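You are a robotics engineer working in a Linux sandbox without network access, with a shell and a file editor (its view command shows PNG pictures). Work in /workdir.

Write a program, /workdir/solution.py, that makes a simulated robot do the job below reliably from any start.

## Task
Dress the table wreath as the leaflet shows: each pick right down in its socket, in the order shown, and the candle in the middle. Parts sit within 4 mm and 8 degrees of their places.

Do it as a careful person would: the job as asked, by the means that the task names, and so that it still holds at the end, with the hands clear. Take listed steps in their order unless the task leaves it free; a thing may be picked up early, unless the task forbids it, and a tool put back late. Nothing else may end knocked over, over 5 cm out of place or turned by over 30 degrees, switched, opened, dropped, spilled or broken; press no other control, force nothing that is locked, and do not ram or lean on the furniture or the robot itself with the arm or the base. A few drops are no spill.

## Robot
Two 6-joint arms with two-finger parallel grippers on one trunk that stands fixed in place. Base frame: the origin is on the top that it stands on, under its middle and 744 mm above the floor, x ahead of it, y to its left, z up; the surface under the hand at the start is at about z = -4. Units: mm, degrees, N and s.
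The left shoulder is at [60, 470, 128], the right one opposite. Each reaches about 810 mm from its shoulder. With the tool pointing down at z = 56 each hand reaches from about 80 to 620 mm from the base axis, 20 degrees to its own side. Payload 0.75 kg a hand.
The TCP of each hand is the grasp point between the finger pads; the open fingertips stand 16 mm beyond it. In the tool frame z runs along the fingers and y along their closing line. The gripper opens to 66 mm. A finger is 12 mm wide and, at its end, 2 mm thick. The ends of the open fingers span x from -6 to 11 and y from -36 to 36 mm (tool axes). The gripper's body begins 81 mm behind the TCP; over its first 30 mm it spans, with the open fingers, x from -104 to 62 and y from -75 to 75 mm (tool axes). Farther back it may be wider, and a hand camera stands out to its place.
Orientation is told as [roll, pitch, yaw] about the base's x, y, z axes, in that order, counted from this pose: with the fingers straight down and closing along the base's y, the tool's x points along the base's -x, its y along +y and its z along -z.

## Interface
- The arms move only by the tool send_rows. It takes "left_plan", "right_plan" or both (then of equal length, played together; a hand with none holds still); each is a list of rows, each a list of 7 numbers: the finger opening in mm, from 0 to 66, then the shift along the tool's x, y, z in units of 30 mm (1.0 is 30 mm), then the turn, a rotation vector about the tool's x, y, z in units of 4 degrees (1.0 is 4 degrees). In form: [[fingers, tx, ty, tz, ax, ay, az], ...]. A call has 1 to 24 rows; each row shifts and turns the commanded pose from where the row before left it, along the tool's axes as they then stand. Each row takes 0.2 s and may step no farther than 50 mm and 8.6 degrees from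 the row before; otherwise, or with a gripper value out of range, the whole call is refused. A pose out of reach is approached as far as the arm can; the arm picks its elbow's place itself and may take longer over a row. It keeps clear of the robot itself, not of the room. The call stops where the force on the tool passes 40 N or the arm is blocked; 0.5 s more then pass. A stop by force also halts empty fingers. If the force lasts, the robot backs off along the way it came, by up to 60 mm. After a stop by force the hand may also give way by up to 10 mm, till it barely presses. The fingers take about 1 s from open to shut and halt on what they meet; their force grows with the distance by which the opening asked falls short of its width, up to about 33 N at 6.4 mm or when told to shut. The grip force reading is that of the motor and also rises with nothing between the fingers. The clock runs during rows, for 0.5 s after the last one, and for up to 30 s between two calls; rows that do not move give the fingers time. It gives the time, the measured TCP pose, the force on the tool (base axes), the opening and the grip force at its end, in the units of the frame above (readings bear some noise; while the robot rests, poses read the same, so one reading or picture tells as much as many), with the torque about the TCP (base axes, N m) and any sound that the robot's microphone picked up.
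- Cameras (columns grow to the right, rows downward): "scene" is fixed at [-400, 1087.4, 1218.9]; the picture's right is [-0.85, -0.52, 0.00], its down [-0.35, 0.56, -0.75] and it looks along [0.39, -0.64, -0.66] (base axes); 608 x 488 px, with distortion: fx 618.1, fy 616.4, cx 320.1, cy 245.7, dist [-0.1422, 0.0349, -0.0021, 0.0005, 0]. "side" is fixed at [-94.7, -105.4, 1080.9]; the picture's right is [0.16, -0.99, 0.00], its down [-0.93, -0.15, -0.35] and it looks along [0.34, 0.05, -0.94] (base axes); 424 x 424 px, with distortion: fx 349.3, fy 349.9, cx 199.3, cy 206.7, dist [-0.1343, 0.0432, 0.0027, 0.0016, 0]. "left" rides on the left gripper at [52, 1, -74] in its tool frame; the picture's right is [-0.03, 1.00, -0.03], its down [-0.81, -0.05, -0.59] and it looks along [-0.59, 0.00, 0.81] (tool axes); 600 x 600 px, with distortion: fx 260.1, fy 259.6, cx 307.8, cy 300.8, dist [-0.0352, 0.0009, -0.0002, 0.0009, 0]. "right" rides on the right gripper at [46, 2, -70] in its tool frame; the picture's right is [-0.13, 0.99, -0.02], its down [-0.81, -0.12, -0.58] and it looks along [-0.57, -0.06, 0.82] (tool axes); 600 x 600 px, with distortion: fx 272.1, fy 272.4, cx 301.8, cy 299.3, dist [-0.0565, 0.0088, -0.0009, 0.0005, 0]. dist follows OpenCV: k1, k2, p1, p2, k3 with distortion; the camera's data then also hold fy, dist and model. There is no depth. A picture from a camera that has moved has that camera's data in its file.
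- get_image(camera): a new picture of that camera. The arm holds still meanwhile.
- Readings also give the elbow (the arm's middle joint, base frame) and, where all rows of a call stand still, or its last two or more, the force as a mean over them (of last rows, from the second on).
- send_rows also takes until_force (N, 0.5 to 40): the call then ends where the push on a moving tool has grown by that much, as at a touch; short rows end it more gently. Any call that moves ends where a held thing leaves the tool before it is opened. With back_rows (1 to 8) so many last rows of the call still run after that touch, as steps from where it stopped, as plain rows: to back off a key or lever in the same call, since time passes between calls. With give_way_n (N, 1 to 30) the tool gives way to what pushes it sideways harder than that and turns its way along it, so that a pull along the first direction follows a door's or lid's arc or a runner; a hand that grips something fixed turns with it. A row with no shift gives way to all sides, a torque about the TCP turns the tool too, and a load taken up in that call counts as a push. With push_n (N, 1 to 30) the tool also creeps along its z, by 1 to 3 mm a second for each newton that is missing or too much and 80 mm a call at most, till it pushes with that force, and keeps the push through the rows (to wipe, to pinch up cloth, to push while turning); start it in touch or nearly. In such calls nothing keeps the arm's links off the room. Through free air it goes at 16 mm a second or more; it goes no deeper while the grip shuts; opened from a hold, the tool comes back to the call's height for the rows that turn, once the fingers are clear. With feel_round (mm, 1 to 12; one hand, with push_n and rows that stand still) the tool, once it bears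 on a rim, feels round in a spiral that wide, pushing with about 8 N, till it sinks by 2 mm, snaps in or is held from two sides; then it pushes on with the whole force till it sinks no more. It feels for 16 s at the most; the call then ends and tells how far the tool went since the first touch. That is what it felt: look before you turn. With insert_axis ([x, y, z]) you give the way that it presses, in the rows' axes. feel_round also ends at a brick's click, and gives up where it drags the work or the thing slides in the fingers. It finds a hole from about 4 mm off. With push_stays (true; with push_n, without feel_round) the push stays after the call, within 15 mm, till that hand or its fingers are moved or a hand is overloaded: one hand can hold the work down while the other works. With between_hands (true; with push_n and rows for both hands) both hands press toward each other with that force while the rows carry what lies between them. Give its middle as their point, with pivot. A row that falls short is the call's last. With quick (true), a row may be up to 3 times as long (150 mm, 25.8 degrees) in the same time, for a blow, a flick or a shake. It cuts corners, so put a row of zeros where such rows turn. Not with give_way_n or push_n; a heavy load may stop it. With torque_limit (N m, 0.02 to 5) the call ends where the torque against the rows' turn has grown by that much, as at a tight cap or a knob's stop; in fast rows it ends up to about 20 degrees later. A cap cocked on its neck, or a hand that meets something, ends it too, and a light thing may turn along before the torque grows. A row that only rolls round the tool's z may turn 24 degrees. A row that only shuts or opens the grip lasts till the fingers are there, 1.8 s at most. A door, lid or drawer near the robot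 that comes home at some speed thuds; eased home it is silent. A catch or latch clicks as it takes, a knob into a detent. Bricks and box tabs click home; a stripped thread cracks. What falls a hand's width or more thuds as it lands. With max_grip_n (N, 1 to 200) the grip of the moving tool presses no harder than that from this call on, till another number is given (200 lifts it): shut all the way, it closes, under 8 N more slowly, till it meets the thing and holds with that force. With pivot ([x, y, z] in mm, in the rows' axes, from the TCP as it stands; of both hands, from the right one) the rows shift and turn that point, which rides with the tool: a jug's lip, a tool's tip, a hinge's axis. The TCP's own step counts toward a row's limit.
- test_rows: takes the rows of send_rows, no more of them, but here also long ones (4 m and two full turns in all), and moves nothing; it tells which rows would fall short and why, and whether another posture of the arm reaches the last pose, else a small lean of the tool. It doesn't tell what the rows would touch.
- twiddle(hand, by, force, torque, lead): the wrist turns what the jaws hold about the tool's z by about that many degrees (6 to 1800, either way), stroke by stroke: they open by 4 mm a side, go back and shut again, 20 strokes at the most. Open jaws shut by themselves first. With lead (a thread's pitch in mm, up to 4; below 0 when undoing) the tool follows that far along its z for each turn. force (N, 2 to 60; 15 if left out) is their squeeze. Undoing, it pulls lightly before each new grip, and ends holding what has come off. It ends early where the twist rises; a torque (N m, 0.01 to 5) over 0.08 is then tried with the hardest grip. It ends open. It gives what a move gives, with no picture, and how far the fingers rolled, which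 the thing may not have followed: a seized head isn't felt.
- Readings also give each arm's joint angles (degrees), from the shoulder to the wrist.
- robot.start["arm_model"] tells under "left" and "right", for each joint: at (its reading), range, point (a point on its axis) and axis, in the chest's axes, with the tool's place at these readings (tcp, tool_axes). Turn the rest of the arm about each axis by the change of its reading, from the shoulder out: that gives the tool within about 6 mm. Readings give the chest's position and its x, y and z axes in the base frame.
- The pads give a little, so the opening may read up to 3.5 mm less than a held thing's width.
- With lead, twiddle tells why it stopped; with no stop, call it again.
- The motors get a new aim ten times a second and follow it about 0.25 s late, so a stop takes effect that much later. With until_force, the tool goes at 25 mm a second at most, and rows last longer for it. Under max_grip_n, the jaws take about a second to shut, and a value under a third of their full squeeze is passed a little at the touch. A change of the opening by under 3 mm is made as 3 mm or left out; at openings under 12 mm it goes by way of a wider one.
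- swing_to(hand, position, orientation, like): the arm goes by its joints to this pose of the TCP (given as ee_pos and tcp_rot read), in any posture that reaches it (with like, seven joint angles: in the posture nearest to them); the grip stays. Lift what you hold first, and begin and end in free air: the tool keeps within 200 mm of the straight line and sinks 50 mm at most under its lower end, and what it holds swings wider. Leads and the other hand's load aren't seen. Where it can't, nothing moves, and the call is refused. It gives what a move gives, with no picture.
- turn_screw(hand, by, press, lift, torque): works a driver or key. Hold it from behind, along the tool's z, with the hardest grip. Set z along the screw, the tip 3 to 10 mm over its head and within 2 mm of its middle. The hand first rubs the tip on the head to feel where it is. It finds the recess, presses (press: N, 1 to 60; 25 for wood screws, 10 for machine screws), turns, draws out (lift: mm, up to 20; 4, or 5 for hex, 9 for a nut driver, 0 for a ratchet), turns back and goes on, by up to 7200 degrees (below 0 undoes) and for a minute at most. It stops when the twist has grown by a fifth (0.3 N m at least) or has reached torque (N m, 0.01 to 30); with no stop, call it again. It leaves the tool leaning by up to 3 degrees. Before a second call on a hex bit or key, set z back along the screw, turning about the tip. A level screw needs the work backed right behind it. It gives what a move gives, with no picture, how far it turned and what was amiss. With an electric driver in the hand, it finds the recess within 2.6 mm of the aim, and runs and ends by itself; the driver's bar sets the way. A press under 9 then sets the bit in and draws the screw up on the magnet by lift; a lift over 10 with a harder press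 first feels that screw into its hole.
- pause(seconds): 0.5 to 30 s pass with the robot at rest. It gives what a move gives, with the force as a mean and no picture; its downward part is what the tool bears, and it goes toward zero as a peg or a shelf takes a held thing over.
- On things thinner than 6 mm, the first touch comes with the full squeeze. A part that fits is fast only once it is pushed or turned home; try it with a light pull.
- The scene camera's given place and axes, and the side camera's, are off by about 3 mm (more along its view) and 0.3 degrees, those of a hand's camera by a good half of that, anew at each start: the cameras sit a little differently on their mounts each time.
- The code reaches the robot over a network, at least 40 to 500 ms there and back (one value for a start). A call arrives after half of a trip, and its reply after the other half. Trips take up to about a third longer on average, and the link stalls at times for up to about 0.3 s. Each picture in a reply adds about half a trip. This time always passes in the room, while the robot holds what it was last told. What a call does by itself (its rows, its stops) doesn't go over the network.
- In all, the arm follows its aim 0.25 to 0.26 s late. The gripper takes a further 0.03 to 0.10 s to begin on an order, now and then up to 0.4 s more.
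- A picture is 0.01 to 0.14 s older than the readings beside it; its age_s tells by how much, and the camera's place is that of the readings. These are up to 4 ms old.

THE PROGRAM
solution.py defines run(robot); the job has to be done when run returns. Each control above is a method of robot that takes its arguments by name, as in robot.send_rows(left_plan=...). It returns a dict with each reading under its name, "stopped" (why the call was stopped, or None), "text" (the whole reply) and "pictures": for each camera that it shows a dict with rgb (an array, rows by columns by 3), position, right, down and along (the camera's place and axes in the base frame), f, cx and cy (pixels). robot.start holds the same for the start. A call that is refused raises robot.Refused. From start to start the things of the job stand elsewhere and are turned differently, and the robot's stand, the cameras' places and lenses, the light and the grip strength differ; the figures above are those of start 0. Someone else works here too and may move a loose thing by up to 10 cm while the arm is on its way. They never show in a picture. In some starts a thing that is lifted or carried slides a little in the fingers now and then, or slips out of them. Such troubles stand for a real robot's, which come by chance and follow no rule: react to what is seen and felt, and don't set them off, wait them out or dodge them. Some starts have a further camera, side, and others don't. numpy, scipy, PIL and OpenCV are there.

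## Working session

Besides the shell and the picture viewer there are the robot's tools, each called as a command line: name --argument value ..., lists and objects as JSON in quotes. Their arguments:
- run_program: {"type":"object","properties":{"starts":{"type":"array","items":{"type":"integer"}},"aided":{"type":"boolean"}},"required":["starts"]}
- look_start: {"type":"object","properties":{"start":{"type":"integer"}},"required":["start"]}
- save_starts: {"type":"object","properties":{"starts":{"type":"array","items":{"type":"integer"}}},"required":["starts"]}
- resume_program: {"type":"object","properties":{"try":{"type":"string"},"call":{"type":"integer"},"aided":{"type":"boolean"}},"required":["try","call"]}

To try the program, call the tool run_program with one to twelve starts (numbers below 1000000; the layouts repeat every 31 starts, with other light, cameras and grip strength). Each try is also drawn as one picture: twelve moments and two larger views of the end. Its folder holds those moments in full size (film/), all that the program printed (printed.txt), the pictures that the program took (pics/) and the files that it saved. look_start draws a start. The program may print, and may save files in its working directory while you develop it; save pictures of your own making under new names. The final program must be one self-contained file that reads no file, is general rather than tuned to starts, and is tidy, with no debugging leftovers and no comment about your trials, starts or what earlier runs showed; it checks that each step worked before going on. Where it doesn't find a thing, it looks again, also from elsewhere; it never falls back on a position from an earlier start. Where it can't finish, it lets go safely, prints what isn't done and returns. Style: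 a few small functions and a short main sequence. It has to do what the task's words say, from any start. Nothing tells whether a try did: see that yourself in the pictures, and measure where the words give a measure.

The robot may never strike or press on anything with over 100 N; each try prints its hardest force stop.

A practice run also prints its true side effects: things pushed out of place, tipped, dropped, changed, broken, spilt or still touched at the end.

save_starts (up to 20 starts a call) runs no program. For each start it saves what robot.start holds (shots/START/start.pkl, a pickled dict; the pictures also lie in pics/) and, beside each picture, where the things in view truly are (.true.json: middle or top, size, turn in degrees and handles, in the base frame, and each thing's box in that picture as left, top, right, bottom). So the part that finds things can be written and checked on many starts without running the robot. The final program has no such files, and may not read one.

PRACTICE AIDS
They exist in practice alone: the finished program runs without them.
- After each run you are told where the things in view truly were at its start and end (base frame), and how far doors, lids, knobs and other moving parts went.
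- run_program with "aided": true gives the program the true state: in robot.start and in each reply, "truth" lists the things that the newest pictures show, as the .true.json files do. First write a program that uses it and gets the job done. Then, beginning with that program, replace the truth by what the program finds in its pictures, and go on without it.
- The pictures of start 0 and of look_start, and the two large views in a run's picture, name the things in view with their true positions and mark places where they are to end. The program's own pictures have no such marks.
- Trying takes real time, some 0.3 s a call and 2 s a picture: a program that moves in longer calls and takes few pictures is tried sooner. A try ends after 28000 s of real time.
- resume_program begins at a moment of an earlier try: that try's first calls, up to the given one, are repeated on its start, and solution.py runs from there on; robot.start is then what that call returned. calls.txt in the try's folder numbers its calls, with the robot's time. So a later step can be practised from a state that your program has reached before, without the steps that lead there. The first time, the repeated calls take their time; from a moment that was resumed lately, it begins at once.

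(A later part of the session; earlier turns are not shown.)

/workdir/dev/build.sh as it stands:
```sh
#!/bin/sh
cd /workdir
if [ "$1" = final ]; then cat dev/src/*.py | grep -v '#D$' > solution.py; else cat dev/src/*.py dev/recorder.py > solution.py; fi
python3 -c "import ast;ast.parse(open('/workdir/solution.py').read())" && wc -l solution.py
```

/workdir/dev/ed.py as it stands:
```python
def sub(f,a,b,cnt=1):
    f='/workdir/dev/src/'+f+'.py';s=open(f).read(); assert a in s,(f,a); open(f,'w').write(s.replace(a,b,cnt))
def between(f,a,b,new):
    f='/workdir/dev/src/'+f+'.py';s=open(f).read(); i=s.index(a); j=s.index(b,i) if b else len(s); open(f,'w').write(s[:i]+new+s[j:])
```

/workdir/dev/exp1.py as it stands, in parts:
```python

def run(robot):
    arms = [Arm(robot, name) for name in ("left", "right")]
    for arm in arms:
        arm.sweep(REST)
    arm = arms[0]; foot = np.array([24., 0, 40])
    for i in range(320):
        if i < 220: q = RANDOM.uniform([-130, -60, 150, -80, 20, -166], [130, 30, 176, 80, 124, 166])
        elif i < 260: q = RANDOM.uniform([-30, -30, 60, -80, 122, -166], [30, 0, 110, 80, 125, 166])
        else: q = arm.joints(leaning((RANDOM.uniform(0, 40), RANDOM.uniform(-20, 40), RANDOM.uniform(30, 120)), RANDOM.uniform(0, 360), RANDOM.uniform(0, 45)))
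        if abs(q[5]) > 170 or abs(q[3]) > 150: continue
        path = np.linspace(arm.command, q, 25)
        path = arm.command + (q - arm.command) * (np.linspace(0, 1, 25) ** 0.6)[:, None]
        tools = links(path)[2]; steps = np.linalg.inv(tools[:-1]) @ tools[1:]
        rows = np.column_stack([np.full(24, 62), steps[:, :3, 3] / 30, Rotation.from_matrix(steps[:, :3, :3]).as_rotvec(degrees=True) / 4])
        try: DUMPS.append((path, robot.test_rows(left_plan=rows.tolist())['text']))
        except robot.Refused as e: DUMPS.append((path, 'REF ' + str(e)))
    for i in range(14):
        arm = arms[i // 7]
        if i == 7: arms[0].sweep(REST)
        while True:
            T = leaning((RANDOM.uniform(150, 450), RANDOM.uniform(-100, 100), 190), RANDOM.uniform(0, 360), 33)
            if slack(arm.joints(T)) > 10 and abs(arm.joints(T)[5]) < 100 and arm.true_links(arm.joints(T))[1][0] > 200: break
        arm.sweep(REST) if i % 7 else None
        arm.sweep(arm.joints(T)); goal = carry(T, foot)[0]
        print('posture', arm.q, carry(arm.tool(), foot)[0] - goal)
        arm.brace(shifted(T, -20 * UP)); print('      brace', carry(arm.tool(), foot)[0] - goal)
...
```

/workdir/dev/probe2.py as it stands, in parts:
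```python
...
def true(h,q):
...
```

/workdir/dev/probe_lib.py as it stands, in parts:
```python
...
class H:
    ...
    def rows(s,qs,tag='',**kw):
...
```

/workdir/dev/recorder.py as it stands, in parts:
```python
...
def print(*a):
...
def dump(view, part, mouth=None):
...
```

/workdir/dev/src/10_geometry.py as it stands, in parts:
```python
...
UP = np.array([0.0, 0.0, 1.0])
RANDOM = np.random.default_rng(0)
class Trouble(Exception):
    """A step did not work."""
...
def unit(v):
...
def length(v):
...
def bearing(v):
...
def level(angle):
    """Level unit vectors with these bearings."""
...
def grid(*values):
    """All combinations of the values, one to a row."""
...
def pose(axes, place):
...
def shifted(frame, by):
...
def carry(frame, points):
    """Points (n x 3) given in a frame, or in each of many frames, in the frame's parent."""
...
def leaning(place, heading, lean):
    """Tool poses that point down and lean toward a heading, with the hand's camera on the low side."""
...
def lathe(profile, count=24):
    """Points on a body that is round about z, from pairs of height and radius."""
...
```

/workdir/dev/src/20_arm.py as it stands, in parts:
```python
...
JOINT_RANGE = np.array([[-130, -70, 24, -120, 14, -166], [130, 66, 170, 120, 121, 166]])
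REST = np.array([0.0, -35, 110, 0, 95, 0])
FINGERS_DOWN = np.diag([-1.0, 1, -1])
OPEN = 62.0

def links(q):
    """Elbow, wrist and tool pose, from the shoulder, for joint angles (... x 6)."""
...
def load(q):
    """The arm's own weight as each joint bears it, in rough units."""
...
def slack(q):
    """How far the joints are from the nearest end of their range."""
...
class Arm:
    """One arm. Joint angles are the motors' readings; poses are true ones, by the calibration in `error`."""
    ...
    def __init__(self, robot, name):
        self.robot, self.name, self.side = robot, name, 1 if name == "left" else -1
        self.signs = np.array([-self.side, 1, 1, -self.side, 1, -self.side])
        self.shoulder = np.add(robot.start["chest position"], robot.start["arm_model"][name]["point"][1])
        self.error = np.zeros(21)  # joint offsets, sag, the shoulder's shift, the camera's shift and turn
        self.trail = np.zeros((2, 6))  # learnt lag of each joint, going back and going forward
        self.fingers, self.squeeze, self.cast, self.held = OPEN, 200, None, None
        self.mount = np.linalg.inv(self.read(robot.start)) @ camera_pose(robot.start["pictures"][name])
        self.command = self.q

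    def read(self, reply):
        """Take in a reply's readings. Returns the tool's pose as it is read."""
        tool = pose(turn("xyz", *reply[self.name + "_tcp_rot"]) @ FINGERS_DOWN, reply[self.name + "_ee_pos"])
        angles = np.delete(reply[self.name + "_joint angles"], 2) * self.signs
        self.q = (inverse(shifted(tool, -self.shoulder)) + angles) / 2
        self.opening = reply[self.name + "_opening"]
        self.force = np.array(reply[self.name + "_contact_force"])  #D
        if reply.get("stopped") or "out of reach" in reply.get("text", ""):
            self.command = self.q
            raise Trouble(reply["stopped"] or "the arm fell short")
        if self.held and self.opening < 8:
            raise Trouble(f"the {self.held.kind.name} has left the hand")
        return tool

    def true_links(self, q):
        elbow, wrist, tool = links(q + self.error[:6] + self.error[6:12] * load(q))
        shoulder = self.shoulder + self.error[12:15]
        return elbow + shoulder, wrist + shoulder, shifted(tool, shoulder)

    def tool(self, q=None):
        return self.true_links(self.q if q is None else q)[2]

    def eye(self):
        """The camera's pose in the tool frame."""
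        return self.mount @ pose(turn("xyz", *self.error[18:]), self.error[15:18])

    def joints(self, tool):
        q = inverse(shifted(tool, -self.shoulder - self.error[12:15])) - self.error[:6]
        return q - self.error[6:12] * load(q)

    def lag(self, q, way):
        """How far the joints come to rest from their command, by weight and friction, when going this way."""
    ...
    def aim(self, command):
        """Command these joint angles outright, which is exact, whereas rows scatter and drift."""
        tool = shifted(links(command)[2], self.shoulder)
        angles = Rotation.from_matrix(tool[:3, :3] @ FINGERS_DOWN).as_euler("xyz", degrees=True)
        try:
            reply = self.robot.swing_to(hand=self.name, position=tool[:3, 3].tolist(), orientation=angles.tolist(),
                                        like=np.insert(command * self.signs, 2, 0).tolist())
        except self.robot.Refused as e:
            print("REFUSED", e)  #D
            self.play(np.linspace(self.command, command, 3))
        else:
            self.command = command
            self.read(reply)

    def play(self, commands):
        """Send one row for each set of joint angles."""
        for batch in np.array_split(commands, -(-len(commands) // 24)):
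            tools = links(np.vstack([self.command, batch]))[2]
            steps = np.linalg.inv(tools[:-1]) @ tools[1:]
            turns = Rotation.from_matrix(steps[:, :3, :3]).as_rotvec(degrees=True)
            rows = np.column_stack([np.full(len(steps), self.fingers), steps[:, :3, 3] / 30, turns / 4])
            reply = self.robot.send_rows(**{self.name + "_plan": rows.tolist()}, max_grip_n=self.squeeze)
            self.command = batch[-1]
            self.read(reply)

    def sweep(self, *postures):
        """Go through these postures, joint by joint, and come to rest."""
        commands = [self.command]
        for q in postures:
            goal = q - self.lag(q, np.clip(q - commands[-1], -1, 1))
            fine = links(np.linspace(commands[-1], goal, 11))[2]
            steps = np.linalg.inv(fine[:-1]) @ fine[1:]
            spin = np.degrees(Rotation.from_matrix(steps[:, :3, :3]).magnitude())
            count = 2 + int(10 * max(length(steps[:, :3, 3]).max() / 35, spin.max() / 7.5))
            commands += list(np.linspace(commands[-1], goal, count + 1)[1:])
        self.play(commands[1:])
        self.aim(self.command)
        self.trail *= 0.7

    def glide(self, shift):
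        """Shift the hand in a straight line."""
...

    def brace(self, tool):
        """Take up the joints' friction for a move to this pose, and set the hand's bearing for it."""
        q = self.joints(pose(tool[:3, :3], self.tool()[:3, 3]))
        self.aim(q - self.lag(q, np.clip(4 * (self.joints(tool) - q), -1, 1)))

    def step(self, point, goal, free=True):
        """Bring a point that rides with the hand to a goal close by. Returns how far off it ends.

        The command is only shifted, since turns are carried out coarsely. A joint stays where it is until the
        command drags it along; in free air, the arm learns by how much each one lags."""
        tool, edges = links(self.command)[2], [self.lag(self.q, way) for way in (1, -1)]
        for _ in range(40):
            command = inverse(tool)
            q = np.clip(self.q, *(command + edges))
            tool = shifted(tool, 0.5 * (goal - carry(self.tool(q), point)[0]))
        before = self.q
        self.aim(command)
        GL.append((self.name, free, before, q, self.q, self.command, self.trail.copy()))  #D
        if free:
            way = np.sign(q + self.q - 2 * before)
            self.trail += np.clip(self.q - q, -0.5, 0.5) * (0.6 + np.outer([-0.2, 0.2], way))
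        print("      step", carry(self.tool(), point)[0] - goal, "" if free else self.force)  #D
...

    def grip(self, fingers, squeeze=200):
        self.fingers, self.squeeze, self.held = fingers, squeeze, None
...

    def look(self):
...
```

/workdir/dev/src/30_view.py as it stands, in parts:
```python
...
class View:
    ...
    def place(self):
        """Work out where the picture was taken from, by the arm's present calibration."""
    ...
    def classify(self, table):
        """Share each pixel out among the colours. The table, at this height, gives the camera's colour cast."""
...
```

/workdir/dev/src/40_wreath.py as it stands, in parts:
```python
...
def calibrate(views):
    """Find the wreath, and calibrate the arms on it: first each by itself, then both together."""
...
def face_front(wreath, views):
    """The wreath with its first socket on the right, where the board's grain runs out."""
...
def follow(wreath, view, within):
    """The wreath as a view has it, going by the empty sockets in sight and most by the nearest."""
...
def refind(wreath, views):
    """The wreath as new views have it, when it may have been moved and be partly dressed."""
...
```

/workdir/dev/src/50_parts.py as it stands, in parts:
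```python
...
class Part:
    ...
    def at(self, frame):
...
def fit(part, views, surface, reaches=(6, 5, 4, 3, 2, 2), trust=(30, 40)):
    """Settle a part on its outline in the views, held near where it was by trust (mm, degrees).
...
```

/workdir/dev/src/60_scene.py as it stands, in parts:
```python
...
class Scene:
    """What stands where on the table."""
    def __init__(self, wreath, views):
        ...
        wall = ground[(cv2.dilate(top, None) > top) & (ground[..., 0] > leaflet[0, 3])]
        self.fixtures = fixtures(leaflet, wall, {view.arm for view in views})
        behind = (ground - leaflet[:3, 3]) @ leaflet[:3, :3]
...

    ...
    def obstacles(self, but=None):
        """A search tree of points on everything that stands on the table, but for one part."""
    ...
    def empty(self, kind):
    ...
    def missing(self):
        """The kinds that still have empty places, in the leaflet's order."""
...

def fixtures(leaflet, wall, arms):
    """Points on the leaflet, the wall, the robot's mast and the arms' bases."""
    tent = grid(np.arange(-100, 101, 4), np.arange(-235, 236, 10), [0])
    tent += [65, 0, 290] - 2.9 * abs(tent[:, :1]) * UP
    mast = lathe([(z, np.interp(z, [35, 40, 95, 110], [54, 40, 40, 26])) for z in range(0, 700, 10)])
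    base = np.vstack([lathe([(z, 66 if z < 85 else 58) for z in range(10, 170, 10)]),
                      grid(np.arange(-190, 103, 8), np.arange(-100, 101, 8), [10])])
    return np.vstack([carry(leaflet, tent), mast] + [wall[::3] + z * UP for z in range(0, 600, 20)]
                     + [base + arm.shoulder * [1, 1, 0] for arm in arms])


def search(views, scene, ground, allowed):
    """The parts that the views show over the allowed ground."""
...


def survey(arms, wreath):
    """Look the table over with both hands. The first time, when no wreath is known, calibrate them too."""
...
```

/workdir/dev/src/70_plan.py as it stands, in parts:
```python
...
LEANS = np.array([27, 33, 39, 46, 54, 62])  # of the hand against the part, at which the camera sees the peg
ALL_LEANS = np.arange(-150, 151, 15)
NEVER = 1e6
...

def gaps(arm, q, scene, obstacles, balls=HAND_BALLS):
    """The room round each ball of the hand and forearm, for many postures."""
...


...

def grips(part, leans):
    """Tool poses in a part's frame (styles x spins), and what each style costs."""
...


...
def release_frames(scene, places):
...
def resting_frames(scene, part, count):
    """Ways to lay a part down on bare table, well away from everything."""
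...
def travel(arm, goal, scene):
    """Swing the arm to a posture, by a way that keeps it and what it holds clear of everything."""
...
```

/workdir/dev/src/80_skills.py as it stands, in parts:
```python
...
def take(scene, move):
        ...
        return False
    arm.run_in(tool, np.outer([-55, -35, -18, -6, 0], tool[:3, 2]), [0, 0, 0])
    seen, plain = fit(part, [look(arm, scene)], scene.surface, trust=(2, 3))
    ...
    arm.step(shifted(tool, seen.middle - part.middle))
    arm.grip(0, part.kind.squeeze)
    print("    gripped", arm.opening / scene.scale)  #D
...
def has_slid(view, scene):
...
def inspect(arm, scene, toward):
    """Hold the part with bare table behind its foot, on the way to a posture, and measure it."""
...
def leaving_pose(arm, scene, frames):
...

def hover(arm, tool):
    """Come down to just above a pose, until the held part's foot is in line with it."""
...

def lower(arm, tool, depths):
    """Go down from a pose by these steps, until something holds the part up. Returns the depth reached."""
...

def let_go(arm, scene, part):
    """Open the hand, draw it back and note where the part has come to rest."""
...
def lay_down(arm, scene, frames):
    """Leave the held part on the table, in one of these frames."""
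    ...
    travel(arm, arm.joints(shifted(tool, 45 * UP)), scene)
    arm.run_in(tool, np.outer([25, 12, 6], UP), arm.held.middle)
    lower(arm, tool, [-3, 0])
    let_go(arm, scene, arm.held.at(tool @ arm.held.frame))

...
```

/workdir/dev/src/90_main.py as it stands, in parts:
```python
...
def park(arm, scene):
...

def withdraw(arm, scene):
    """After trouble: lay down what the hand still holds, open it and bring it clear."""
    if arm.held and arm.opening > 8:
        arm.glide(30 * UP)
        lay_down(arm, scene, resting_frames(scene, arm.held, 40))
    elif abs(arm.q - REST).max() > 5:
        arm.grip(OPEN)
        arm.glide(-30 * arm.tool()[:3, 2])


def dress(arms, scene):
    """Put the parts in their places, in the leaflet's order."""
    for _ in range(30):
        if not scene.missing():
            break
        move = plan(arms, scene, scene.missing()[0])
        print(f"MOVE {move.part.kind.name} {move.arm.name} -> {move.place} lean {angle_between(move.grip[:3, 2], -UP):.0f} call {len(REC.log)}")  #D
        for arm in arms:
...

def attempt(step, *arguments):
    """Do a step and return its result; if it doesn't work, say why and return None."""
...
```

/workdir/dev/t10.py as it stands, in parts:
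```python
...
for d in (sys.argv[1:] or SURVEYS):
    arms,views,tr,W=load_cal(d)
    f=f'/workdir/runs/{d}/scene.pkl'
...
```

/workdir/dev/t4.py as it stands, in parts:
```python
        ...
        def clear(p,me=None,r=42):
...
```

```bash
cd /workdir; cat > dev/p1.py <<'E'
exec(open('dev/ed.py').read())
# ---- arm
sub('20_arm','''        self.fingers, self.squeeze, self.cast, self.held = OPEN, 200, None, None
''','''        self.shunned = np.zeros((0, 6))  # postures in which something went wrong
        self.fingers, self.squeeze, self.cast, self.held = OPEN, 200, None, None
''')
between('20_arm','''        if reply.get("stopped") or''','''    def true_links''','''        return tool

    def order(self, control, command, **arguments):
        """Call a control that moves the arm, leaving these joint angles commanded, and check how it went."""
        try:
            reply = control(**arguments)
        except self.robot.Refused as refusal:
            raise Trouble(f"a move was refused ({refusal})")
        self.read(reply)
        if reply["stopped"] or "out of reach" in reply["text"]:
            self.command = self.q - self.lag(self.q, 0)
            raise Trouble(reply["stopped"] or "the arm fell short")
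        self.command = command
        if self.held and self.opening < 8:
            raise Trouble(f"the {self.held.kind.name} has left the hand")

''')
between('20_arm','''        try:
            reply = self.robot.swing_to''','''    def play''','''        self.order(self.robot.swing_to, command, hand=self.name, position=tool[:3, 3].tolist(),
                   orientation=angles.tolist(), like=np.insert(command * self.signs, 2, 0).tolist())

''')
between('20_arm','''            reply = self.robot.send_rows''','''    def sweep''','''            self.order(self.robot.send_rows, batch[-1], max_grip_n=self.squeeze, **{self.name + "_plan": rows.tolist()})

''')
between('20_arm','''    def brace(''','''    def step''','')
sub('20_arm','(0.6 + np.outer([-0.2, 0.2], way))','(0.45 + np.outer([-0.2, 0.2], way))')
sub('20_arm','''    def grip(self''','''    def run_in(self, tool, point, offsets):
        """Step through these offsets from a pose, keeping a point that rides with the hand on its course."""
        q, end = self.joints(pose(tool[:3, :3], self.tool()[:3, 3])), self.joints(shifted(tool, offsets[-1]))
        self.aim(q - self.lag(q, np.clip(4 * (end - q), -1, 1)))
        for goal in carry(tool, point) + offsets:
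            self.step(point, goal)

    def grip(self''')
# ---- scene
sub('60_scene','fixtures(leaflet, wall, {view.arm for view in views})','fixtures(leaflet, wall)')
between('60_scene','def fixtures(','def search','''def fixtures(leaflet, wall):
    """Points on the leaflet, the wall and the robot's mast."""
    tent = grid(np.arange(-100, 101, 4), np.arange(-235, 236, 10), [0])
    tent += [65, 0, 290] - 2.9 * abs(tent[:, :1]) * UP
    mast = lathe([(z, np.interp(z, [35, 40, 95, 110], [54, 40, 40, 30])) for z in range(0, 700, 10)])
    return np.vstack([carry(leaflet, tent), mast] + [wall[::3] + z * UP for z in range(0, 600, 20)])


''')
between('60_scene','def survey(',None,'''def survey(arms, before):
    """Look the table over with both hands. With no scene from before, calibrate them too."""
    views = []
    for arm in arms:
        arm.sweep(REST)
    for arm in arms:
        jitter = RANDOM.uniform(-1, 1, SURVEY.shape) * [15, 15, 0, 10, 0]
        for x, y, z, heading, lean in (SURVEY + jitter) * [1, arm.side, 1, arm.side, 1]:
            arm.sweep(np.clip(arm.joints(leaning((x, y, z), heading, lean)), *JOINT_RANGE))
            views.append(arm.look())
        arm.sweep(REST)
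    wreath = before.wreath if before else calibrate(views)
    for view in views:
        view.place()
        view.classify(wreath.table)
    return Scene(refind(wreath, views) if before else face_front(wreath, views), views)
''')
# ---- plan
between('70_plan','def gaps(','def grips','''def base_gaps(arm, centres):
    """How far points are from the arm's foot plate and column."""
    local = centres - arm.shoulder
    plate = length(local - np.clip(local, [-190, -100, -128], [102, 100, -118]))
    return np.minimum(plate, length(local - np.minimum(local[..., 2:], 0) * UP) - 66)


def gaps(arm, q, scene, obstacles, balls=HAND_BALLS):
    """The room round each ball of the hand and forearm, for many postures."""
    elbow, wrist, tool = arm.true_links(q)
    centres = np.concatenate([carry(tool, balls[:, :3]), np.linspace(elbow, wrist, 6, axis=-2)], -2)
    room = np.minimum(obstacles.query(centres, eps=0.03, distance_upper_bound=70)[0], centres[..., 2] - scene.table)
    return np.minimum(room, base_gaps(arm, centres) - 15) - np.r_[balls[:, 3], [44] * 6]


def awkwardness(arm, stages, scene, obstacles):
    """How cramped it is for the arm to take each of many tool poses through some stages; NEVER if it can't."""
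    tools = np.reshape(stages, (len(stages), -1, 4, 4))
    postures = arm.joints(tools)
    spare, swing = slack(postures).min(0), np.ptp(postures, axis=0).max(-1)
    cost = np.where((spare > 0) & (swing < 45), 4 * np.exp(-abs(spare) / 7) + swing / 20, NEVER)
    cost += 20 * np.exp(-length(postures[..., None, :] - arm.shunned).min(0) / 20).sum(-1)
    for q, tool in zip(postures, tools):
        if (fine := cost < NEVER).any():
            room = gaps(arm, q[fine], scene, obstacles)
            cost[fine] += np.where(room.min(-1) > 0.5, 1.5 * np.exp(-abs(room) / 3).sum(-1), NEVER)
            berth = (base_gaps(arm, carry(tool[fine], HAND_BALLS[:, :3])) - HAND_BALLS[:, 3]).min(-1)
            cost[fine] += np.exp((55 - berth) / 7)  # the robot keeps a wide berth of its own body
    return cost.reshape(np.shape(stages)[1:-2])


''')
sub('70_plan','np.arange(-150, 151, 15)','np.arange(-150, 121, 15)')
# ---- skills
between('80_skills','''    arm.run_in(tool, np.outer([-55''','''    arm.grip(0, part''','''    arm.run_in(tool, TCP, np.outer([-40, -22, -8, -2], tool[:3, 2]))
    seen, plain = fit(part, [look(arm, scene)], scene.surface, trust=(2, 3))
    print("    at", (seen.middle - part.middle) @ tool[:3, :3], round(plain.mean(), 2))  #D
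    arm.step(TCP, tool[:3, 3] + seen.middle - part.middle)
''')
sub('20_arm','OPEN = 62.0','TCP, OPEN = np.zeros(3), 62.0')
between('80_skills','def hover(','def let_go','''def lower(arm, point, goal, depths):
    """Take a point on the hand down past a goal by these steps, until it is held up. Returns the depth reached."""
    for depth in depths:
        short = arm.step(point, goal - depth * UP, free=False)[2]
        if short > 2.5:
            break
    return depth - short


def insert(arm, scene, place):
    """Put the foot of the held part into its socket or the cup. Where it lands on the rim, look and aim again."""
    low = 0
    for attempt in range(8):
        inspect(arm, scene, arm.joints(leaving_pose(arm, scene, release_frames(scene, [place]))))
        goal = release_frames(scene, [place])
        tool, depth = leaving_pose(arm, scene, goal), scene.wreath.mouths[place, 2] - goal[0, 2, 3]
        travel(arm, arm.joints(shifted(tool, (depth + 36) * UP)), scene)
        arm.run_in(tool, arm.held.foot, np.outer(depth + np.array([28, 22, 17]), UP))
        view = look(arm, scene)
        scene.wreath = follow(scene.wreath, view, 15)
        if has_slid(view, scene):
            continue
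        mouth = scene.wreath.mouths[place]
        mouth = mouth + (mouth - view.eye) * low / (view.eye - mouth)[2] + 0.3 * attempt * level(137.0 * attempt)
        for height in (13, 9.5, 6.5, 4.5, 3.5, 2.5):
            if length(arm.step(arm.held.foot, mouth + height * UP)[:2]) < 0.5 and height < 5:
                break
        reached = lower(arm, arm.held.foot, mouth, np.linspace(0, depth, 7))
        if reached > 8 and not has_slid(look(arm, scene), scene):
            return
        print("      RETRY", round(reached, 1), "view", unit(mouth - view.eye).round(2).tolist()); dump(look(arm, scene), arm.held.at(arm.tool() @ arm.held.frame), mouth)  #D
        if reached < 5:
            low = np.clip(low + reached - 0.5, -4, 4)
        arm.glide((reached + 30) * UP)
    raise Trouble(f"the {arm.held.kind.name} does not go in")


''')
sub('80_skills','''    arm.run_in(tool, np.outer([25, 12, 6], UP), arm.held.middle)
    lower(arm, tool, [-3, 0])
''','''    arm.run_in(tool, TCP, np.outer([25, 12, 6], UP))
    lower(arm, TCP, tool[:3, 3], [-3, 0])
''')
between('90_main','def withdraw(','def dress','''def withdraw(arm, scene):
    """Lay down what the hand still holds, open it and bring it clear."""
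    for attempt in range(4):
        try:
            if arm.held and arm.opening > 8:
                arm.glide(25 * UP)
                lay_down(arm, scene, resting_frames(scene, arm.held, 40))
            elif arm.fingers < OPEN or (attempt == 0 and arm.tool()[2, 3] < scene.table + 150):
                arm.grip(OPEN)
                arm.glide(-30 * arm.tool()[:3, 2])
            return park(arm, scene)
        except Trouble as trouble:
            print("TROUBLE", len(REC.log), trouble)  #D
            print(f"Trouble: {trouble}.")


''')
between('90_main','def attempt(',None,'''def run(robot):
    arms, scene = [Arm(robot, name) for name in ("left", "right")], None
    for _ in range(12):
        try:
            scene = survey(arms, scene)
            if not scene.missing():
                return print("Done: the wreath is dressed.")
            dress(arms, scene)
        except Trouble as trouble:
            print("TROUBLE", len(REC.log), trouble)  #D
            print(f"Trouble: {trouble}.")
            for arm in arms:
                arm.shunned = np.vstack([arm.shunned, arm.q])
        for arm in arms if scene else []:
            withdraw(arm, scene)
    left = [f"{len(scene.empty(kind))} x {kind.name}" for kind in scene.missing()] if scene else ["all of it"]
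    print("Not done:", ", ".join(left) or "the last check")
''')
E
python3 dev/p1.py && dev/build.sh && rm -f runs/00[89]*/scene.pkl && sed -i 's/^    arms,views,tr,W=load_cal(d)/    arms,views,tr,W=load_cal(d)/' dev/t10.py && (python3 dev/t10.py 009_start5 009_start7 009_start20 > dev/o1.txt 2>&1 & python3 dev/t10.py 008_start1 008_start3 008_start0 > dev/o2.txt 2>&1; wait; cat dev/o1.txt dev/o2.txt)
```

```text
1191 solution.py
009_start5 yaw -0 refind [ 0.  -1.   0.  -0.1  0. ] n13 | pu l8 l33 c2 | pu r0 l33 c3 | pu l4 l27 c11 | ca r12 l33 c5 | go r2 l33 c1 | go l6 l33 c2 | go l10 l27 c5 | pi r1 l33 c1 | pi l9 l33 c1 | pi rNone l120 c210 | pi r5 l39 c4 | he l7 l33 c1 | he r3 l33 c1 | he r11 l33 c1 t9
009_start7 yaw 180 refind [ 0. -1.  0.  0.  0.] n13 | pu l8 l33 c2 | pu r0 l33 c3 | pu l4 l33 c3 | ca r12 l33 c2 | go l6 l33 c3 | go l10 l33 c18 | go r2 l33 c50 | pi r1 l33 c2 | pi l5 l33 c2 | pi r9 l33 c2 | he l11 l33 c1 | he r3 l33 c1 | he r7 l33 c1 t9
009_start20 yaw 0 refind [ 0. -1.  0. -0.  0.] n13 | pu r0 l33 c1 | pu l4 l33 c1 | pu r8 l33 c2 | ca l12 l33 c26 | go r10 l33 c2 | go l6 l33 c2 | go r2 l33 c2 | pi l9 l33 c1 | pi l5 l33 c1 | pi r1 l33 c2 | he l7 l33 c1 | he r11 l33 c1 | he r3 l33 c1 t9
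008_start1 yaw -1 refind [ 0.  -1.   0.  -0.1  0. ] n13 | pu r0 l33 c1 | pu l4 l33 c2 | pu r8 l33 c4 | ca l12 l33 c1 | go l10 l33 c2 | go l6 l33 c2 | go l2 l33 c3 | pi l5 l33 c1 | pi r1 l33 c2 | pi r9 l39 c7 | he r7 l33 c1 | he r11 l33 c1 | he lNone l150 c43 | he l3 l62 c8 t8
008_start3 yaw -1 refind [0.  2.  0.  0.1 0. ] n13 | pu r0 l33 c2 | pu r8 l33 c3 | pu r4 l33 c3 | ca r12 l33 c1 | go l6 l33 c2 | go l10 l33 c3 | go l2 l33 c3 | pi l9 l33 c1 | pi r1 l62 c84 FAIL there is no way to take a pine cone to its place t7
008_start0 yaw 1 refind [ 0. -1.  0.  0.  0.] n13 | pu r0 l33 c3 | pu l8 l33 c3 | pu l4 l27 c14 | ca l12 l33 c1 | go r10 l33 c2 | go r2 l33 c3 | go r6 l27 c190 | pi l5 l33 c2 | pi rNone l120 c191 | pi r9 l54 c7 | pi lNone l90 c12 | pi l1 l46 c4 | he l3 l33 c1 | he r7 l33 c1 | he r11 l33 c2 t12
```

```bash
cd /workdir; cat > dev/t12.py <<'E'
import json,glob,os,numpy as np
for s in range(31):
    tr={}
    for f in glob.glob(f'shots/{s}/pics/*.true.json')+glob.glob(f'shots/{s}/*.true.json'):
        j=json.load(open(f)); j=j if isinstance(j,list) else j.get('things',j)
        for t in j: tr[(t['name'],tuple(np.round(t['centre'])))]=t
    w=[t for t in tr.values() if 'wreath' in t['name']]
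    odd=[(t['name'][:9],np.round(t['centre']).astype(int).tolist(),t['tilt']) for t in tr.values() if any(k in t['name'] for k in('pump','gourd','cone','heath','cand')) and (t['tilt']>20 or 'cand' in t['name'])]
    print(s,[(np.round(t['centre'][:2]).tolist(),t['yaw']) for t in w],odd)
E
python3 dev/t12.py; python3 -c "
import pickle
L=pickle.load(open('/workdir/runs/009_start7/log.pkl','rb'));print(L[0][2]['truth'][:3])"
```

```text
0 [([266.0, -15.0], -73.0)] [('pine cone', [217, -506, 11], 72), ('pine cone', [497, 256, 12], 76), ('pillar ca', [16, 122, 35], 0)]
1 [([351.0, -18.0], -75.0)] [('pine cone', [67, -265, 6], 76), ('heather p', [454, 178, 37], 180), ('pillar ca', [123, -119, 29], 0)]
2 [([253.0, -32.0], -92.0)] [('pillar ca', [-6, 225, 38], 0)]
3 [([321.0, -18.0], -105.0)] [('pine cone', [112, -273, 15], 76), ('heather p', [386, 158, 24], 99), ('pine cone', [582, 258, 15], 76), ('pillar ca', [157, -171, 39], 0)]
4 [([286.0, -52.0], -113.0)] [('pine cone', [77, -294, 13], 76), ('heather p', [473, -338, 9], 79), ('heather p', [476, 158, 9], 79), ('pine cone', [478, 281, 13], 76), ('pillar ca', [291, -484, 38], 0)]
5 [([342.0, 2.0], -111.0)] [('pine cone', [226, -439, 6], 72), ('pillar ca', [139, -320, 32], 0)]
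6 [([250.0, -81.0], -75.0)] [('pillar ca', [166, -377, 38], 0)]
7 [([285.0, -6.0], 78.0)] [('pillar ca', [97, -236, 34], 0)]
8 [([252.0, -1.0], -100.0)] [('heather p', [386, -216, 22], 58), ('heather p', [408, 315, 6], 79), ('pillar ca', [306, -475, 36], 0)]
9 [([322.0, -24.0], -89.0)] [('pine cone', [190, -309, 8], 80), ('heather p', [497, -180, 4], 78), ('pillar ca', [401, -383, 30], 0)]
10 [([247.0, 49.0], -89.0)] [('pine cone', [19, -306, 10], 76), ('heather p', [379, -256, 6], 79), ('pillar ca', [103, 258, 32], 0)]
11 [([357.0, -28.0], -79.0)] [('pine cone', [93, -247, 14], 76), ('heather p', [451, 179, 10], 79), ('pine cone', [535, 247, 14], 76), ('pillar ca', [322, 383, 38], 0)]
12 [([393.0, -50.0], -93.0)] [('pine cone', [185, -235, 17], 80), ('heather p', [548, 179, 12], 78), ('gourd pic', [284, 182, 35], 21), ('pillar ca', [367, -442, 42], 0)]
13 [([271.0, 48.0], -105.0)] [('pine cone', [157, -215, 8], 76), ('heather p', [486, -199, 4], 79), ('heather p', [376, 349, 4], 79), ('pine cone', [332, 444, 8], 76), ('pillar ca', [63, 291, 31], 0)]
14 [([326.0, 1.0], -81.0)] [('pine cone', [142, -257, 12], 80), ('heather p', [400, -220, 7], 79), ('heather p', [491, 215, 7], 79), ('pillar ca', [222, -382, 36], 0)]
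15 [([324.0, 48.0], -91.0)] [('pine cone', [184, -227, 16], 76), ('heather p', [552, -250, 12], 79), ('heather p', [458, 315, 12], 79), ('pine cone', [410, 449, 26], 113), ('pillar ca', [382, -345, 42], 0)]
16 [([354.0, 3.0], -91.0)] [('pine cone', [99, -101, 12], 76), ('heather p', [470, -254, 8], 79), ('heather p', [497, 209, 8], 79), ('pillar ca', [304, 370, 34], 0)]
17 [([298.0, -49.0], -92.0)] [('pine cone', [47, -298, 10], 76), ('heather p', [505, 192, 6], 79), ('pillar ca', [172, 284, 33], 0)]
18 [([351.0, 31.0], -82.0)] [('pine cone', [147, -281, 15], 76), ('heather p', [507, 149, 11], 78), ('pine cone', [519, 270, 14], 72), ('pillar ca', [197, -452, 41], 0)]
19 [([301.0, -8.0], -64.0)] [('pine cone', [133, -253, 16], 76), ('heather p', [548, -205, 11], 79), ('heather p', [416, 255, 11], 79), ('pine cone', [456, 314, 16], 76), ('pillar ca', [42, 333, 39], 0)]
20 [([339.0, -23.0], -91.0)] [('pillar ca', [79, 336, 37], 0)]
21 [([332.0, -11.0], -99.0)] [('pine cone', [297, -325, 38], 76), ('pine cone', [517, 259, 11], 76), ('pillar ca', [105, -341, 35], 0)]
22 [([346.0, 4.0], -71.0)] [('pine cone', [231, -379, 12], 80), ('pillar ca', [409, -439, 37], 0)]
23 [([353.0, -5.0], -95.0)] [('heather p', [413, -200, 6], 79), ('pillar ca', [192, -389, 32], 0)]
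24 [([312.0, 113.0], -64.0)] [('pine cone', [147, -278, 13], 76), ('pillar ca', [231, -116, 37], 0)]
25 [([396.0, 28.0], -86.0)] [('pine cone', [178, -235, 9], 76), ('pine cone', [502, 333, 9], 76), ('pillar ca', [463, -451, 32], 0)]
26 [([328.0, -96.0], -101.0)] [('heather p', [518, 187, 11], 79), ('pine cone', [551, 268, 15], 76), ('pillar ca', [91, -273, 38], 0)]
27 [([348.0, 6.0], -83.0)] [('pine cone', [239, -258, 35], 69), ('heather p', [453, -258, 26], 67), ('heather p', [512, 195, 5], 79), ('pumpkin p', [506, -333, 21], 141), ('pillar ca', [315, -376, 35], 0)]
28 [([387.0, 83.0], -85.0)] [('heather p', [516, -134, 4], 79), ('pillar ca', [181, -362, 31], 0)]
29 [([300.0, -45.0], -107.0)] [('heather p', [445, -247, 9], 79), ('heather p', [485, 149, 9], 79), ('pillar ca', [239, -444, 36], 0)]
30 [([271.0, -55.0], -108.0)] [('pine cone', [88, -271, 15], 76), ('heather p', [397, 148, 11], 79), ('pillar ca', [379, 370, 38], 0)]
[{'name': 'straw wreath', 'centre': [285.0, -6.0, 20.0], 'size': [282.0, 282.0, 49.0], 'yaw': 78.0, 'tilt': 0, 'foot_top_z': [-5.0, 44.0]}, {'name': 'pumpkin pick', 'centre': [106.0, 174.0, 27.0], 'size': [44.0, 43.0, 64.0], 'yaw': -4.0, 'tilt': 0, 'foot_top_z': [-5.0, 60.0]}, {'name': 'pine cone pick', 'centre': [267.0, -295.0, 40.0], 'size': [40.0, 40.0, 81.0], 'yaw': -29.0, 'tilt': 0, 'foot_top_z': [-1.0, 80.0]}]
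```

look_start --start 7

```text
t: 0.0
left_ee_pos: [294.4, 197.9, 272.3]
left_tcp_rot: [0.5, 0.4, 0.0]
left_contact_force: [0.0, -0.7, 0.5]
left_torque: [0.02, 0.02, 0.02]
left_opening: 65.9
left_finger_force: 0.0
left_joint angles: [49.3, 1.0, 0.0, 80.3, 0.0, 99.3, 49.2]
left_elbow: [101.9, 421.0, 426.8]
right_ee_pos: [352.4, -39.4, 220.1]
right_tcp_rot: [-0.8, 0.5, 0.1]
right_contact_force: [1.8, 1.9, 0.2]
right_torque: [-0.01, 0.02, -0.01]
right_opening: 65.9
right_finger_force: 0.0
right_joint angles: [55.8, 41.4, 0.0, 27.8, 0.0, 111.7, 55.7]
right_elbow: [197.2, -268.8, 314.1]
chest position: [0.0, 0.0, 128.0]
chest axes: [[1.0, 0.0002, 0.0], [-0.0002, 1.0, 0.0], [0.0, 0.0, 1.0]]
pictures: runs/017_start7/pics/000_scene.png, runs/017_start7/pics/000_right.png, runs/017_start7/pics/000_left.png, runs/017_start7/pics/000_side.png
```

```bash
cd /workdir; python3 -c "
import cv2,numpy as np
a=cv2.imread('runs/017_start7/pics/000_side.png');b=cv2.imread('runs/017_start7/pics/000_right.png');c=cv2.imread('start0/pics/000_left.png')
f=lambda x:cv2.resize(x,(700,700),interpolation=cv2.INTER_CUBIC)
cv2.imwrite('dev/a.png',np.hstack([f(b),f(c)]))"; ls runs/017_start7/pics
```

```text
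000_left.json
000_left.png
000_right.json
000_right.png
000_scene.json
000_scene.png
000_side.json
000_side.png
```

View /workdir/dev/a.png

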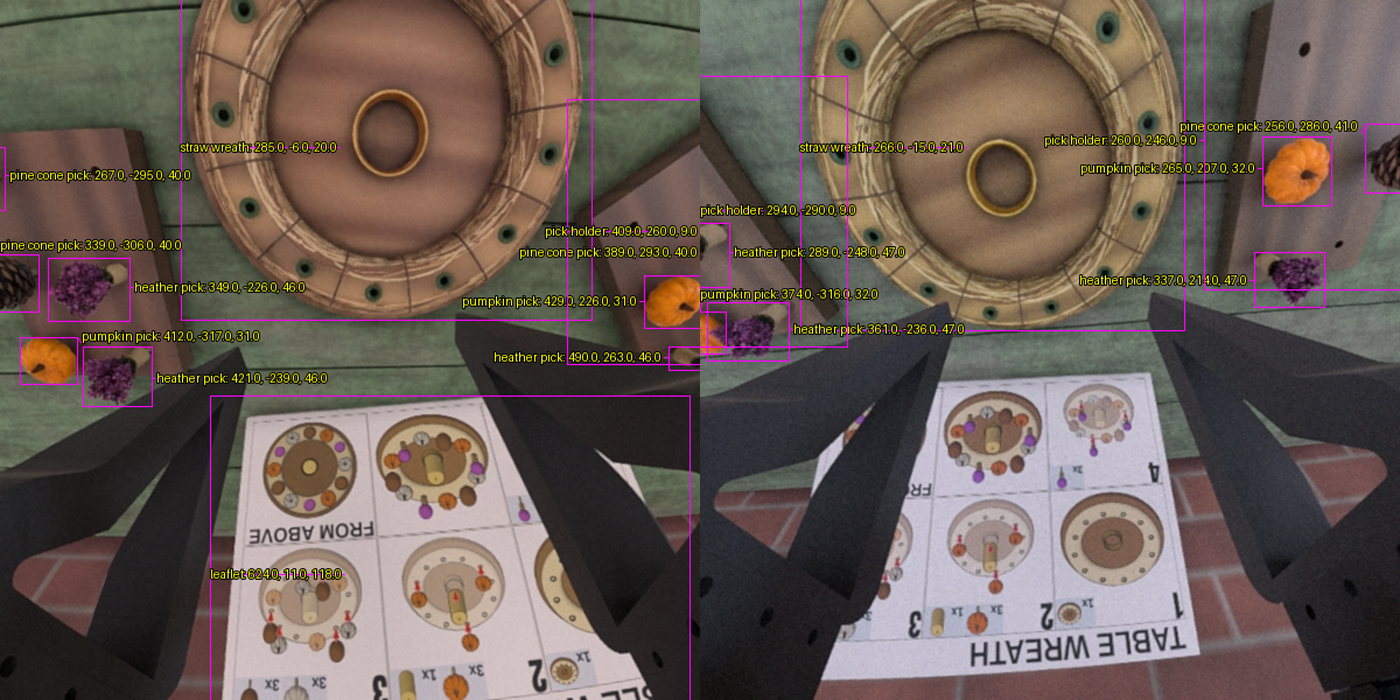

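```bash
cd /workdir; cat > dev/e6.py <<'E'
exec(open('/workdir/dev/h.py').read())
B,OK=pickle.load(open('dev/selfcol.pkl','rb'))
B=np.vstack([B,[[-42.0,-20,142.7,-19.2,83.5,143.9],[-103.3,-9.5,145.6,21.7,70,-145.4],[35.4,-24.4,143.6,-7.6,73.4,-89.3]]])
def F(q):
    l=carry(links(q)[2],HAND_BALLS[:,:3])
    pl=length(l-np.clip(l,[-190,-100,-128],[102,100,-118]))-HAND_BALLS[:,3]
    co=length(l-np.minimum(l[...,2:],0)*UP)-66-HAND_BALLS[:,3]
    k=co.argmin(1);p=l[np.arange(len(q)),k]
    return np.c_[pl.min(1),pl.argmin(1),co.min(1),k,p[:,2],bearing(p),(bearing(p)-q[:,0]+180)%360-180]
np.set_printoptions(precision=0)
f=F(B)
for i in np.argsort(-f[:,2])[:48]: print(i,f[i],B[i])
g=F(OK);g=g[g[:,0]>15]
print(np.histogram(g[:,2],np.arange(-20,70,10))[0],np.histogram(f[f[:,0]>15,2],np.arange(-20,70,10))[0])
E
python3 dev/e6.py
```

```text
107 [ 45.  24.  54.  54. -49.  15.  32.] [-17.   3. 146.  43.  84. -18.]
153 [ -0.  21.  53.  52. -54.  46.  10.] [ 37.  -9. 147.  -0.  59. -45.]
128 [12. 26. 52.  0. -5. 58. 17.] [ 42. -20. 150.   7.  54.  31.]
52 [ 13.  24.  52.  42. -79.  43.  10.] [ 33.  -3. 142.  15.  71.  28.]
56 [ 61.  21.  52.  23. -51.  24.  -2.] [ 26. -11. 138. -10.  88.  10.]
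136 [ 17.  29.  51.  20. -12.  48.  14.] [ 33. -16. 150.  -5.  51. -47.]
19 [ 15.  25.  51.  54. -44. -25. -24.] [ -2.   0. 144. -17.  68.  68.]
41 [ 21.  13.  51.  20. -75.  35. -13.] [ 48.  -7. 157. -58.  53.  21.]
11 [ 32.  21.  50.  25. -72.  50.   5.] [ 45.  -2. 137.   4.  78.  82.]
38 [ 18.  23.  50.  52. -55.   6.   1.] [  5.  -9. 147. -13.  63. -20.]
68 [ 35.   7.  49.  14. -61. -29.  16.] [-45.  -3. 153.  50.  73. -24.]
64 [ -8.  44.  49.   0. -31. -43. -31.] [-12.  -0. 152. -40.  60.  19.]
150 [   3.   50.   48.   26. -166.   27.    3.] [ 24.  12. 143.   6.  53.  54.]
91 [  30.   46.   47.   14.  -30. -107.  -21.] [-86.  -8. 152. -16.  45.  77.]
133 [  51.   13.   47.    0.   38. -134.  -28.] [-106.   20.  152.  -62.  120.   53.]
60 [ 72.  21.  46.   0.  66. -21.  -0.] [-20. -20. 140. -13.  90.  33.]
116 [ 69.  21.  45.  26. -12.  19. -31.] [ 49. -10. 136.  -9.  94.  33.]
53 [74. 25. 45. 48.  6. 42. 15.] [ 26. -21. 141.   2.  81. -37.]
104 [   8.   26.   44.   26. -119.   -1.    8.] [ -9.  -0. 144.  11.  65.  34.]
117 [ 63.  23.  44.  26. -37.  20.  -2.] [ 23. -11. 136.   1.  85.  62.]
59 [ 28.  21.  44.  52. -26. -61.   1.] [-62. -11. 144.  -9.  70. -40.]
119 [ 60.  23.  43.  26. -43.  -8. -12.] [  4.  -6. 136.  -2.  87.  52.]
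55 [  9.  23.  43.  44. -81.   3.  -2.] [  5.  -2. 144.  -2.  64. -74.]
156 [ 30.  50.  42.   7. -46.  36.  -0.] [ 36. -15. 155. -21.  33. 141.]
50 [ 57.  24.  42.   0.  36. 100.  26.] [ 74.  -6. 146.  37.  89. -28.]
96 [ 39.  49.  42.   7. -34. -32.  11.] [-43.  -6. 149.  37.  55.  54.]
42 [ 37.  21.  42.   0.  22. -30. -16.] [-14.  -2. 143. -29.  88.  34.]
57 [ 28.  23.  41.  20.  19. -30.  17.] [-47. -16. 147.  10.  62. -76.]
46 [ 11.  50.  41.   0. -62. -41.  11.] [-52.  -3. 153.  27.  45. -37.]
139 [  2.   3.  41.   3. -84. -33.   0.] [-33.   4. 151.  57.  61.  68.]
112 [ 19.   7.  40.   7. -88. 102.  11.] [ 90.   1. 155.  47.  31.  47.]
115 [ 43.  24.  39.  45. -51.  74.  16.] [ 59.  -4. 142.  19.  79.  58.]
22 [ -3.  46.  39.   0. -50.  -7.  11.] [-19.   4. 148.   9.  57.   6.]
8 [ 17.   3.  39.   7. -50.  12.  29.] [-17.  -3. 155.  54.  46.  59.]
108 [ 26.   3.  39.  13. -37. -72. -26.] [-47.   0. 151. -33.  50. -90.]
103 [ 12.  29.  39.  52. -63. -74.   0.] [-75. -12. 151. -14.  58. -21.]
146 [ 49.   3.  38.   3. -42. 100.  10.] [ 90.  -3. 149.  64.  61.  92.]
138 [ 33.  26.  38.  14.  15.  36. -32.] [ 68. -20. 152. -26.  57.  82.]
111 [ 32.  53.  37.  14. -60.  -5.  -0.] [ -5. -11. 156.  -7.  27. 100.]
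17 [ 18.   3.  37.   3. -69. -26.  -5.] [-20.  13. 145.  43.  68.  92.]
5 [  32.    0.   37.   14.    9. -102.  -36.] [-66.  16. 152. -53.  87. 120.]
9 [ 55.  20.  37.  13. -34. 125.  25.] [100.  21. 146.  52. 119. 136.]
79 [ 17.  42.  36.   0. -53. -60.   7.] [-67.  -4. 152.  -8.  51.  40.]
98 [ 21.   3.  35.   3. -74.  92.  -8.] [100.  10. 147.  39.  43. 107.]
58 [ 42.   3.  34.   3. -47.  -4.  -5.] [  1.   3. 146. -54.  81. -82.]
154 [ 39.  53.  34.  14. -27.  60.  18.] [ 42.  -6. 151.  42.  62.  32.]
34 [66. 43. 34. 41. 22. 89. 45.] [ 44.   1. 140.  23. 102. 112.]
70 [12.  0. 34.  6. 42. 42. -1.] [  43.  -10.  164.   60.   40. -111.]
[ 48  88 137 148 133 144 139 120] [20 24 22 14 13 20 16  5]
```

```bash
cd /workdir; cat > dev/p2.py <<'E'
exec(open('dev/ed.py').read())
sub('60_scene','fixtures(leaflet, wall)\n        behind','fixtures(leaflet, wall, {view.arm for view in views})\n        behind')
between('60_scene','def fixtures(','def search','''def fixtures(leaflet, wall, arms):
    """Points on the leaflet, the wall, the robot's mast and the arms' bases."""
    tent = grid(np.arange(-100, 101, 4), np.arange(-235, 236, 10), [0])
    tent += [65, 0, 290] - 2.9 * abs(tent[:, :1]) * UP
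    mast = lathe([(z, np.interp(z, [35, 40, 95, 110], [54, 40, 40, 34])) for z in range(0, 700, 10)])
    base = np.vstack([lathe([(z, 66) for z in range(10, 170, 10)]),
                      grid(np.arange(-190, 103, 4), np.arange(-100, 101, 4), [10])])
    return np.vstack([carry(leaflet, tent), mast] + [wall[::3] + z * UP for z in range(0, 600, 20)]
                     + [base + arm.shoulder * [1, 1, 0] for arm in arms])


''')
between('70_plan','def base_gaps','def gaps','')
sub('70_plan','np.minimum(room, base_gaps(arm, centres) - 15) -','room -')
between('70_plan','            berth = ','    return cost.reshape','''            local = carry(tool[fine], HAND_BALLS[:, :3]) - arm.shoulder
            berth = (length(np.maximum(local, [-np.inf, -np.inf, 0])) - HAND_BALLS[:, 3]).min(-1)
            cost[fine] += np.exp((124 - berth) / 6)  # the robot keeps its hand well away from its shoulder
''')
E
python3 dev/p2.py && dev/build.sh && rm -f runs/00[89]*/scene.pkl && (python3 dev/t10.py 009_start5 009_start7 009_start20 > dev/o1.txt 2>&1 & python3 dev/t10.py 008_start1 008_start3 008_start0 > dev/o2.txt 2>&1; wait; cat dev/o1.txt dev/o2.txt)
```

```text
1188 solution.py
009_start5 yaw -0 refind [ 0.  -1.   0.  -0.1  0. ] n13 | pu l4 l33 c2 | pu l8 l33 c3 | pu r0 l33 c3 | ca r12 l33 c3 | go r2 l33 c1 | go l6 l33 c2 | go l10 l27 c5 | pi r9 l33 c2 | pi l5 l33 c2 | pi r1 l62 c5061 | he l7 l33 c1 | he r3 l33 c1 | he r11 l33 c1 t8
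009_start7 yaw 180 refind [ 0. -1.  0.  0.  0.] n13 | pu l4 l33 c1 | pu r0 l33 c3 | pu l8 l33 c3 | ca r12 l33 c2 | go l6 l33 c3 | go l10 l33 c6 | go r2 l33 c12 | pi l5 l33 c2 | pi r1 l33 c2 | pi r9 l33 c2 | he l11 l33 c1 | he r3 l33 c1 | he r7 l33 c1 t8
009_start20 yaw 0 refind [ 0. -1.  0. -0.  0.] n13 | pu r0 l33 c1 | pu l4 l33 c1 | pu r8 l33 c2 | ca l12 l33 c41 | go r2 l33 c1 | go l6 l33 c2 | go r10 l33 c2 | pi l9 l33 c1 | pi l5 l33 c1 | pi r1 l33 c2 | he l7 l33 c1 | he r11 l33 c1 | he r3 l33 c1 t9
008_start1 yaw -1 refind [ 0.  -1.   0.  -0.1  0. ] n13 | pu r0 l33 c1 | pu l4 l33 c2 | pu r8 l33 c4 | ca l12 l33 c1 | go l6 l33 c2 | go l10 l33 c2 | go l2 l33 c3 | pi l5 l33 c1 | pi r1 l33 c2 | pi r9 l39 c5 | he r7 l33 c1 | he r11 l33 c1 | he lNone l150 c41 | he l3 l62 c8 t8
008_start3 yaw -1 refind [0.  2.  0.  0.1 0. ] n13 | pu r0 l33 c2 | pu r8 l33 c3 | pu r4 l33 c3 | ca r12 l33 c1 | go l10 l33 c2 | go l6 l33 c3 | go l2 l33 c3 | pi l9 l33 c1 | pi r1 l62 c201 FAIL there is no way to take a pine cone to its place t7
008_start0 yaw 1 refind [ 0. -1.  0.  0.  0.] n13 | pu r0 l33 c3 | pu l4 l33 c3 | pu l8 l39 c6 | ca l12 l33 c1 | go r10 l33 c2 | go r2 l33 c3 | go r6 l33 c18 | pi l5 l33 c2 | pi r9 l62 c5705 | pi lNone l90 c11 | pi l1 l39 c3 | he l3 l33 c1 | he r7 l33 c1 | he r11 l33 c2 t9
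```

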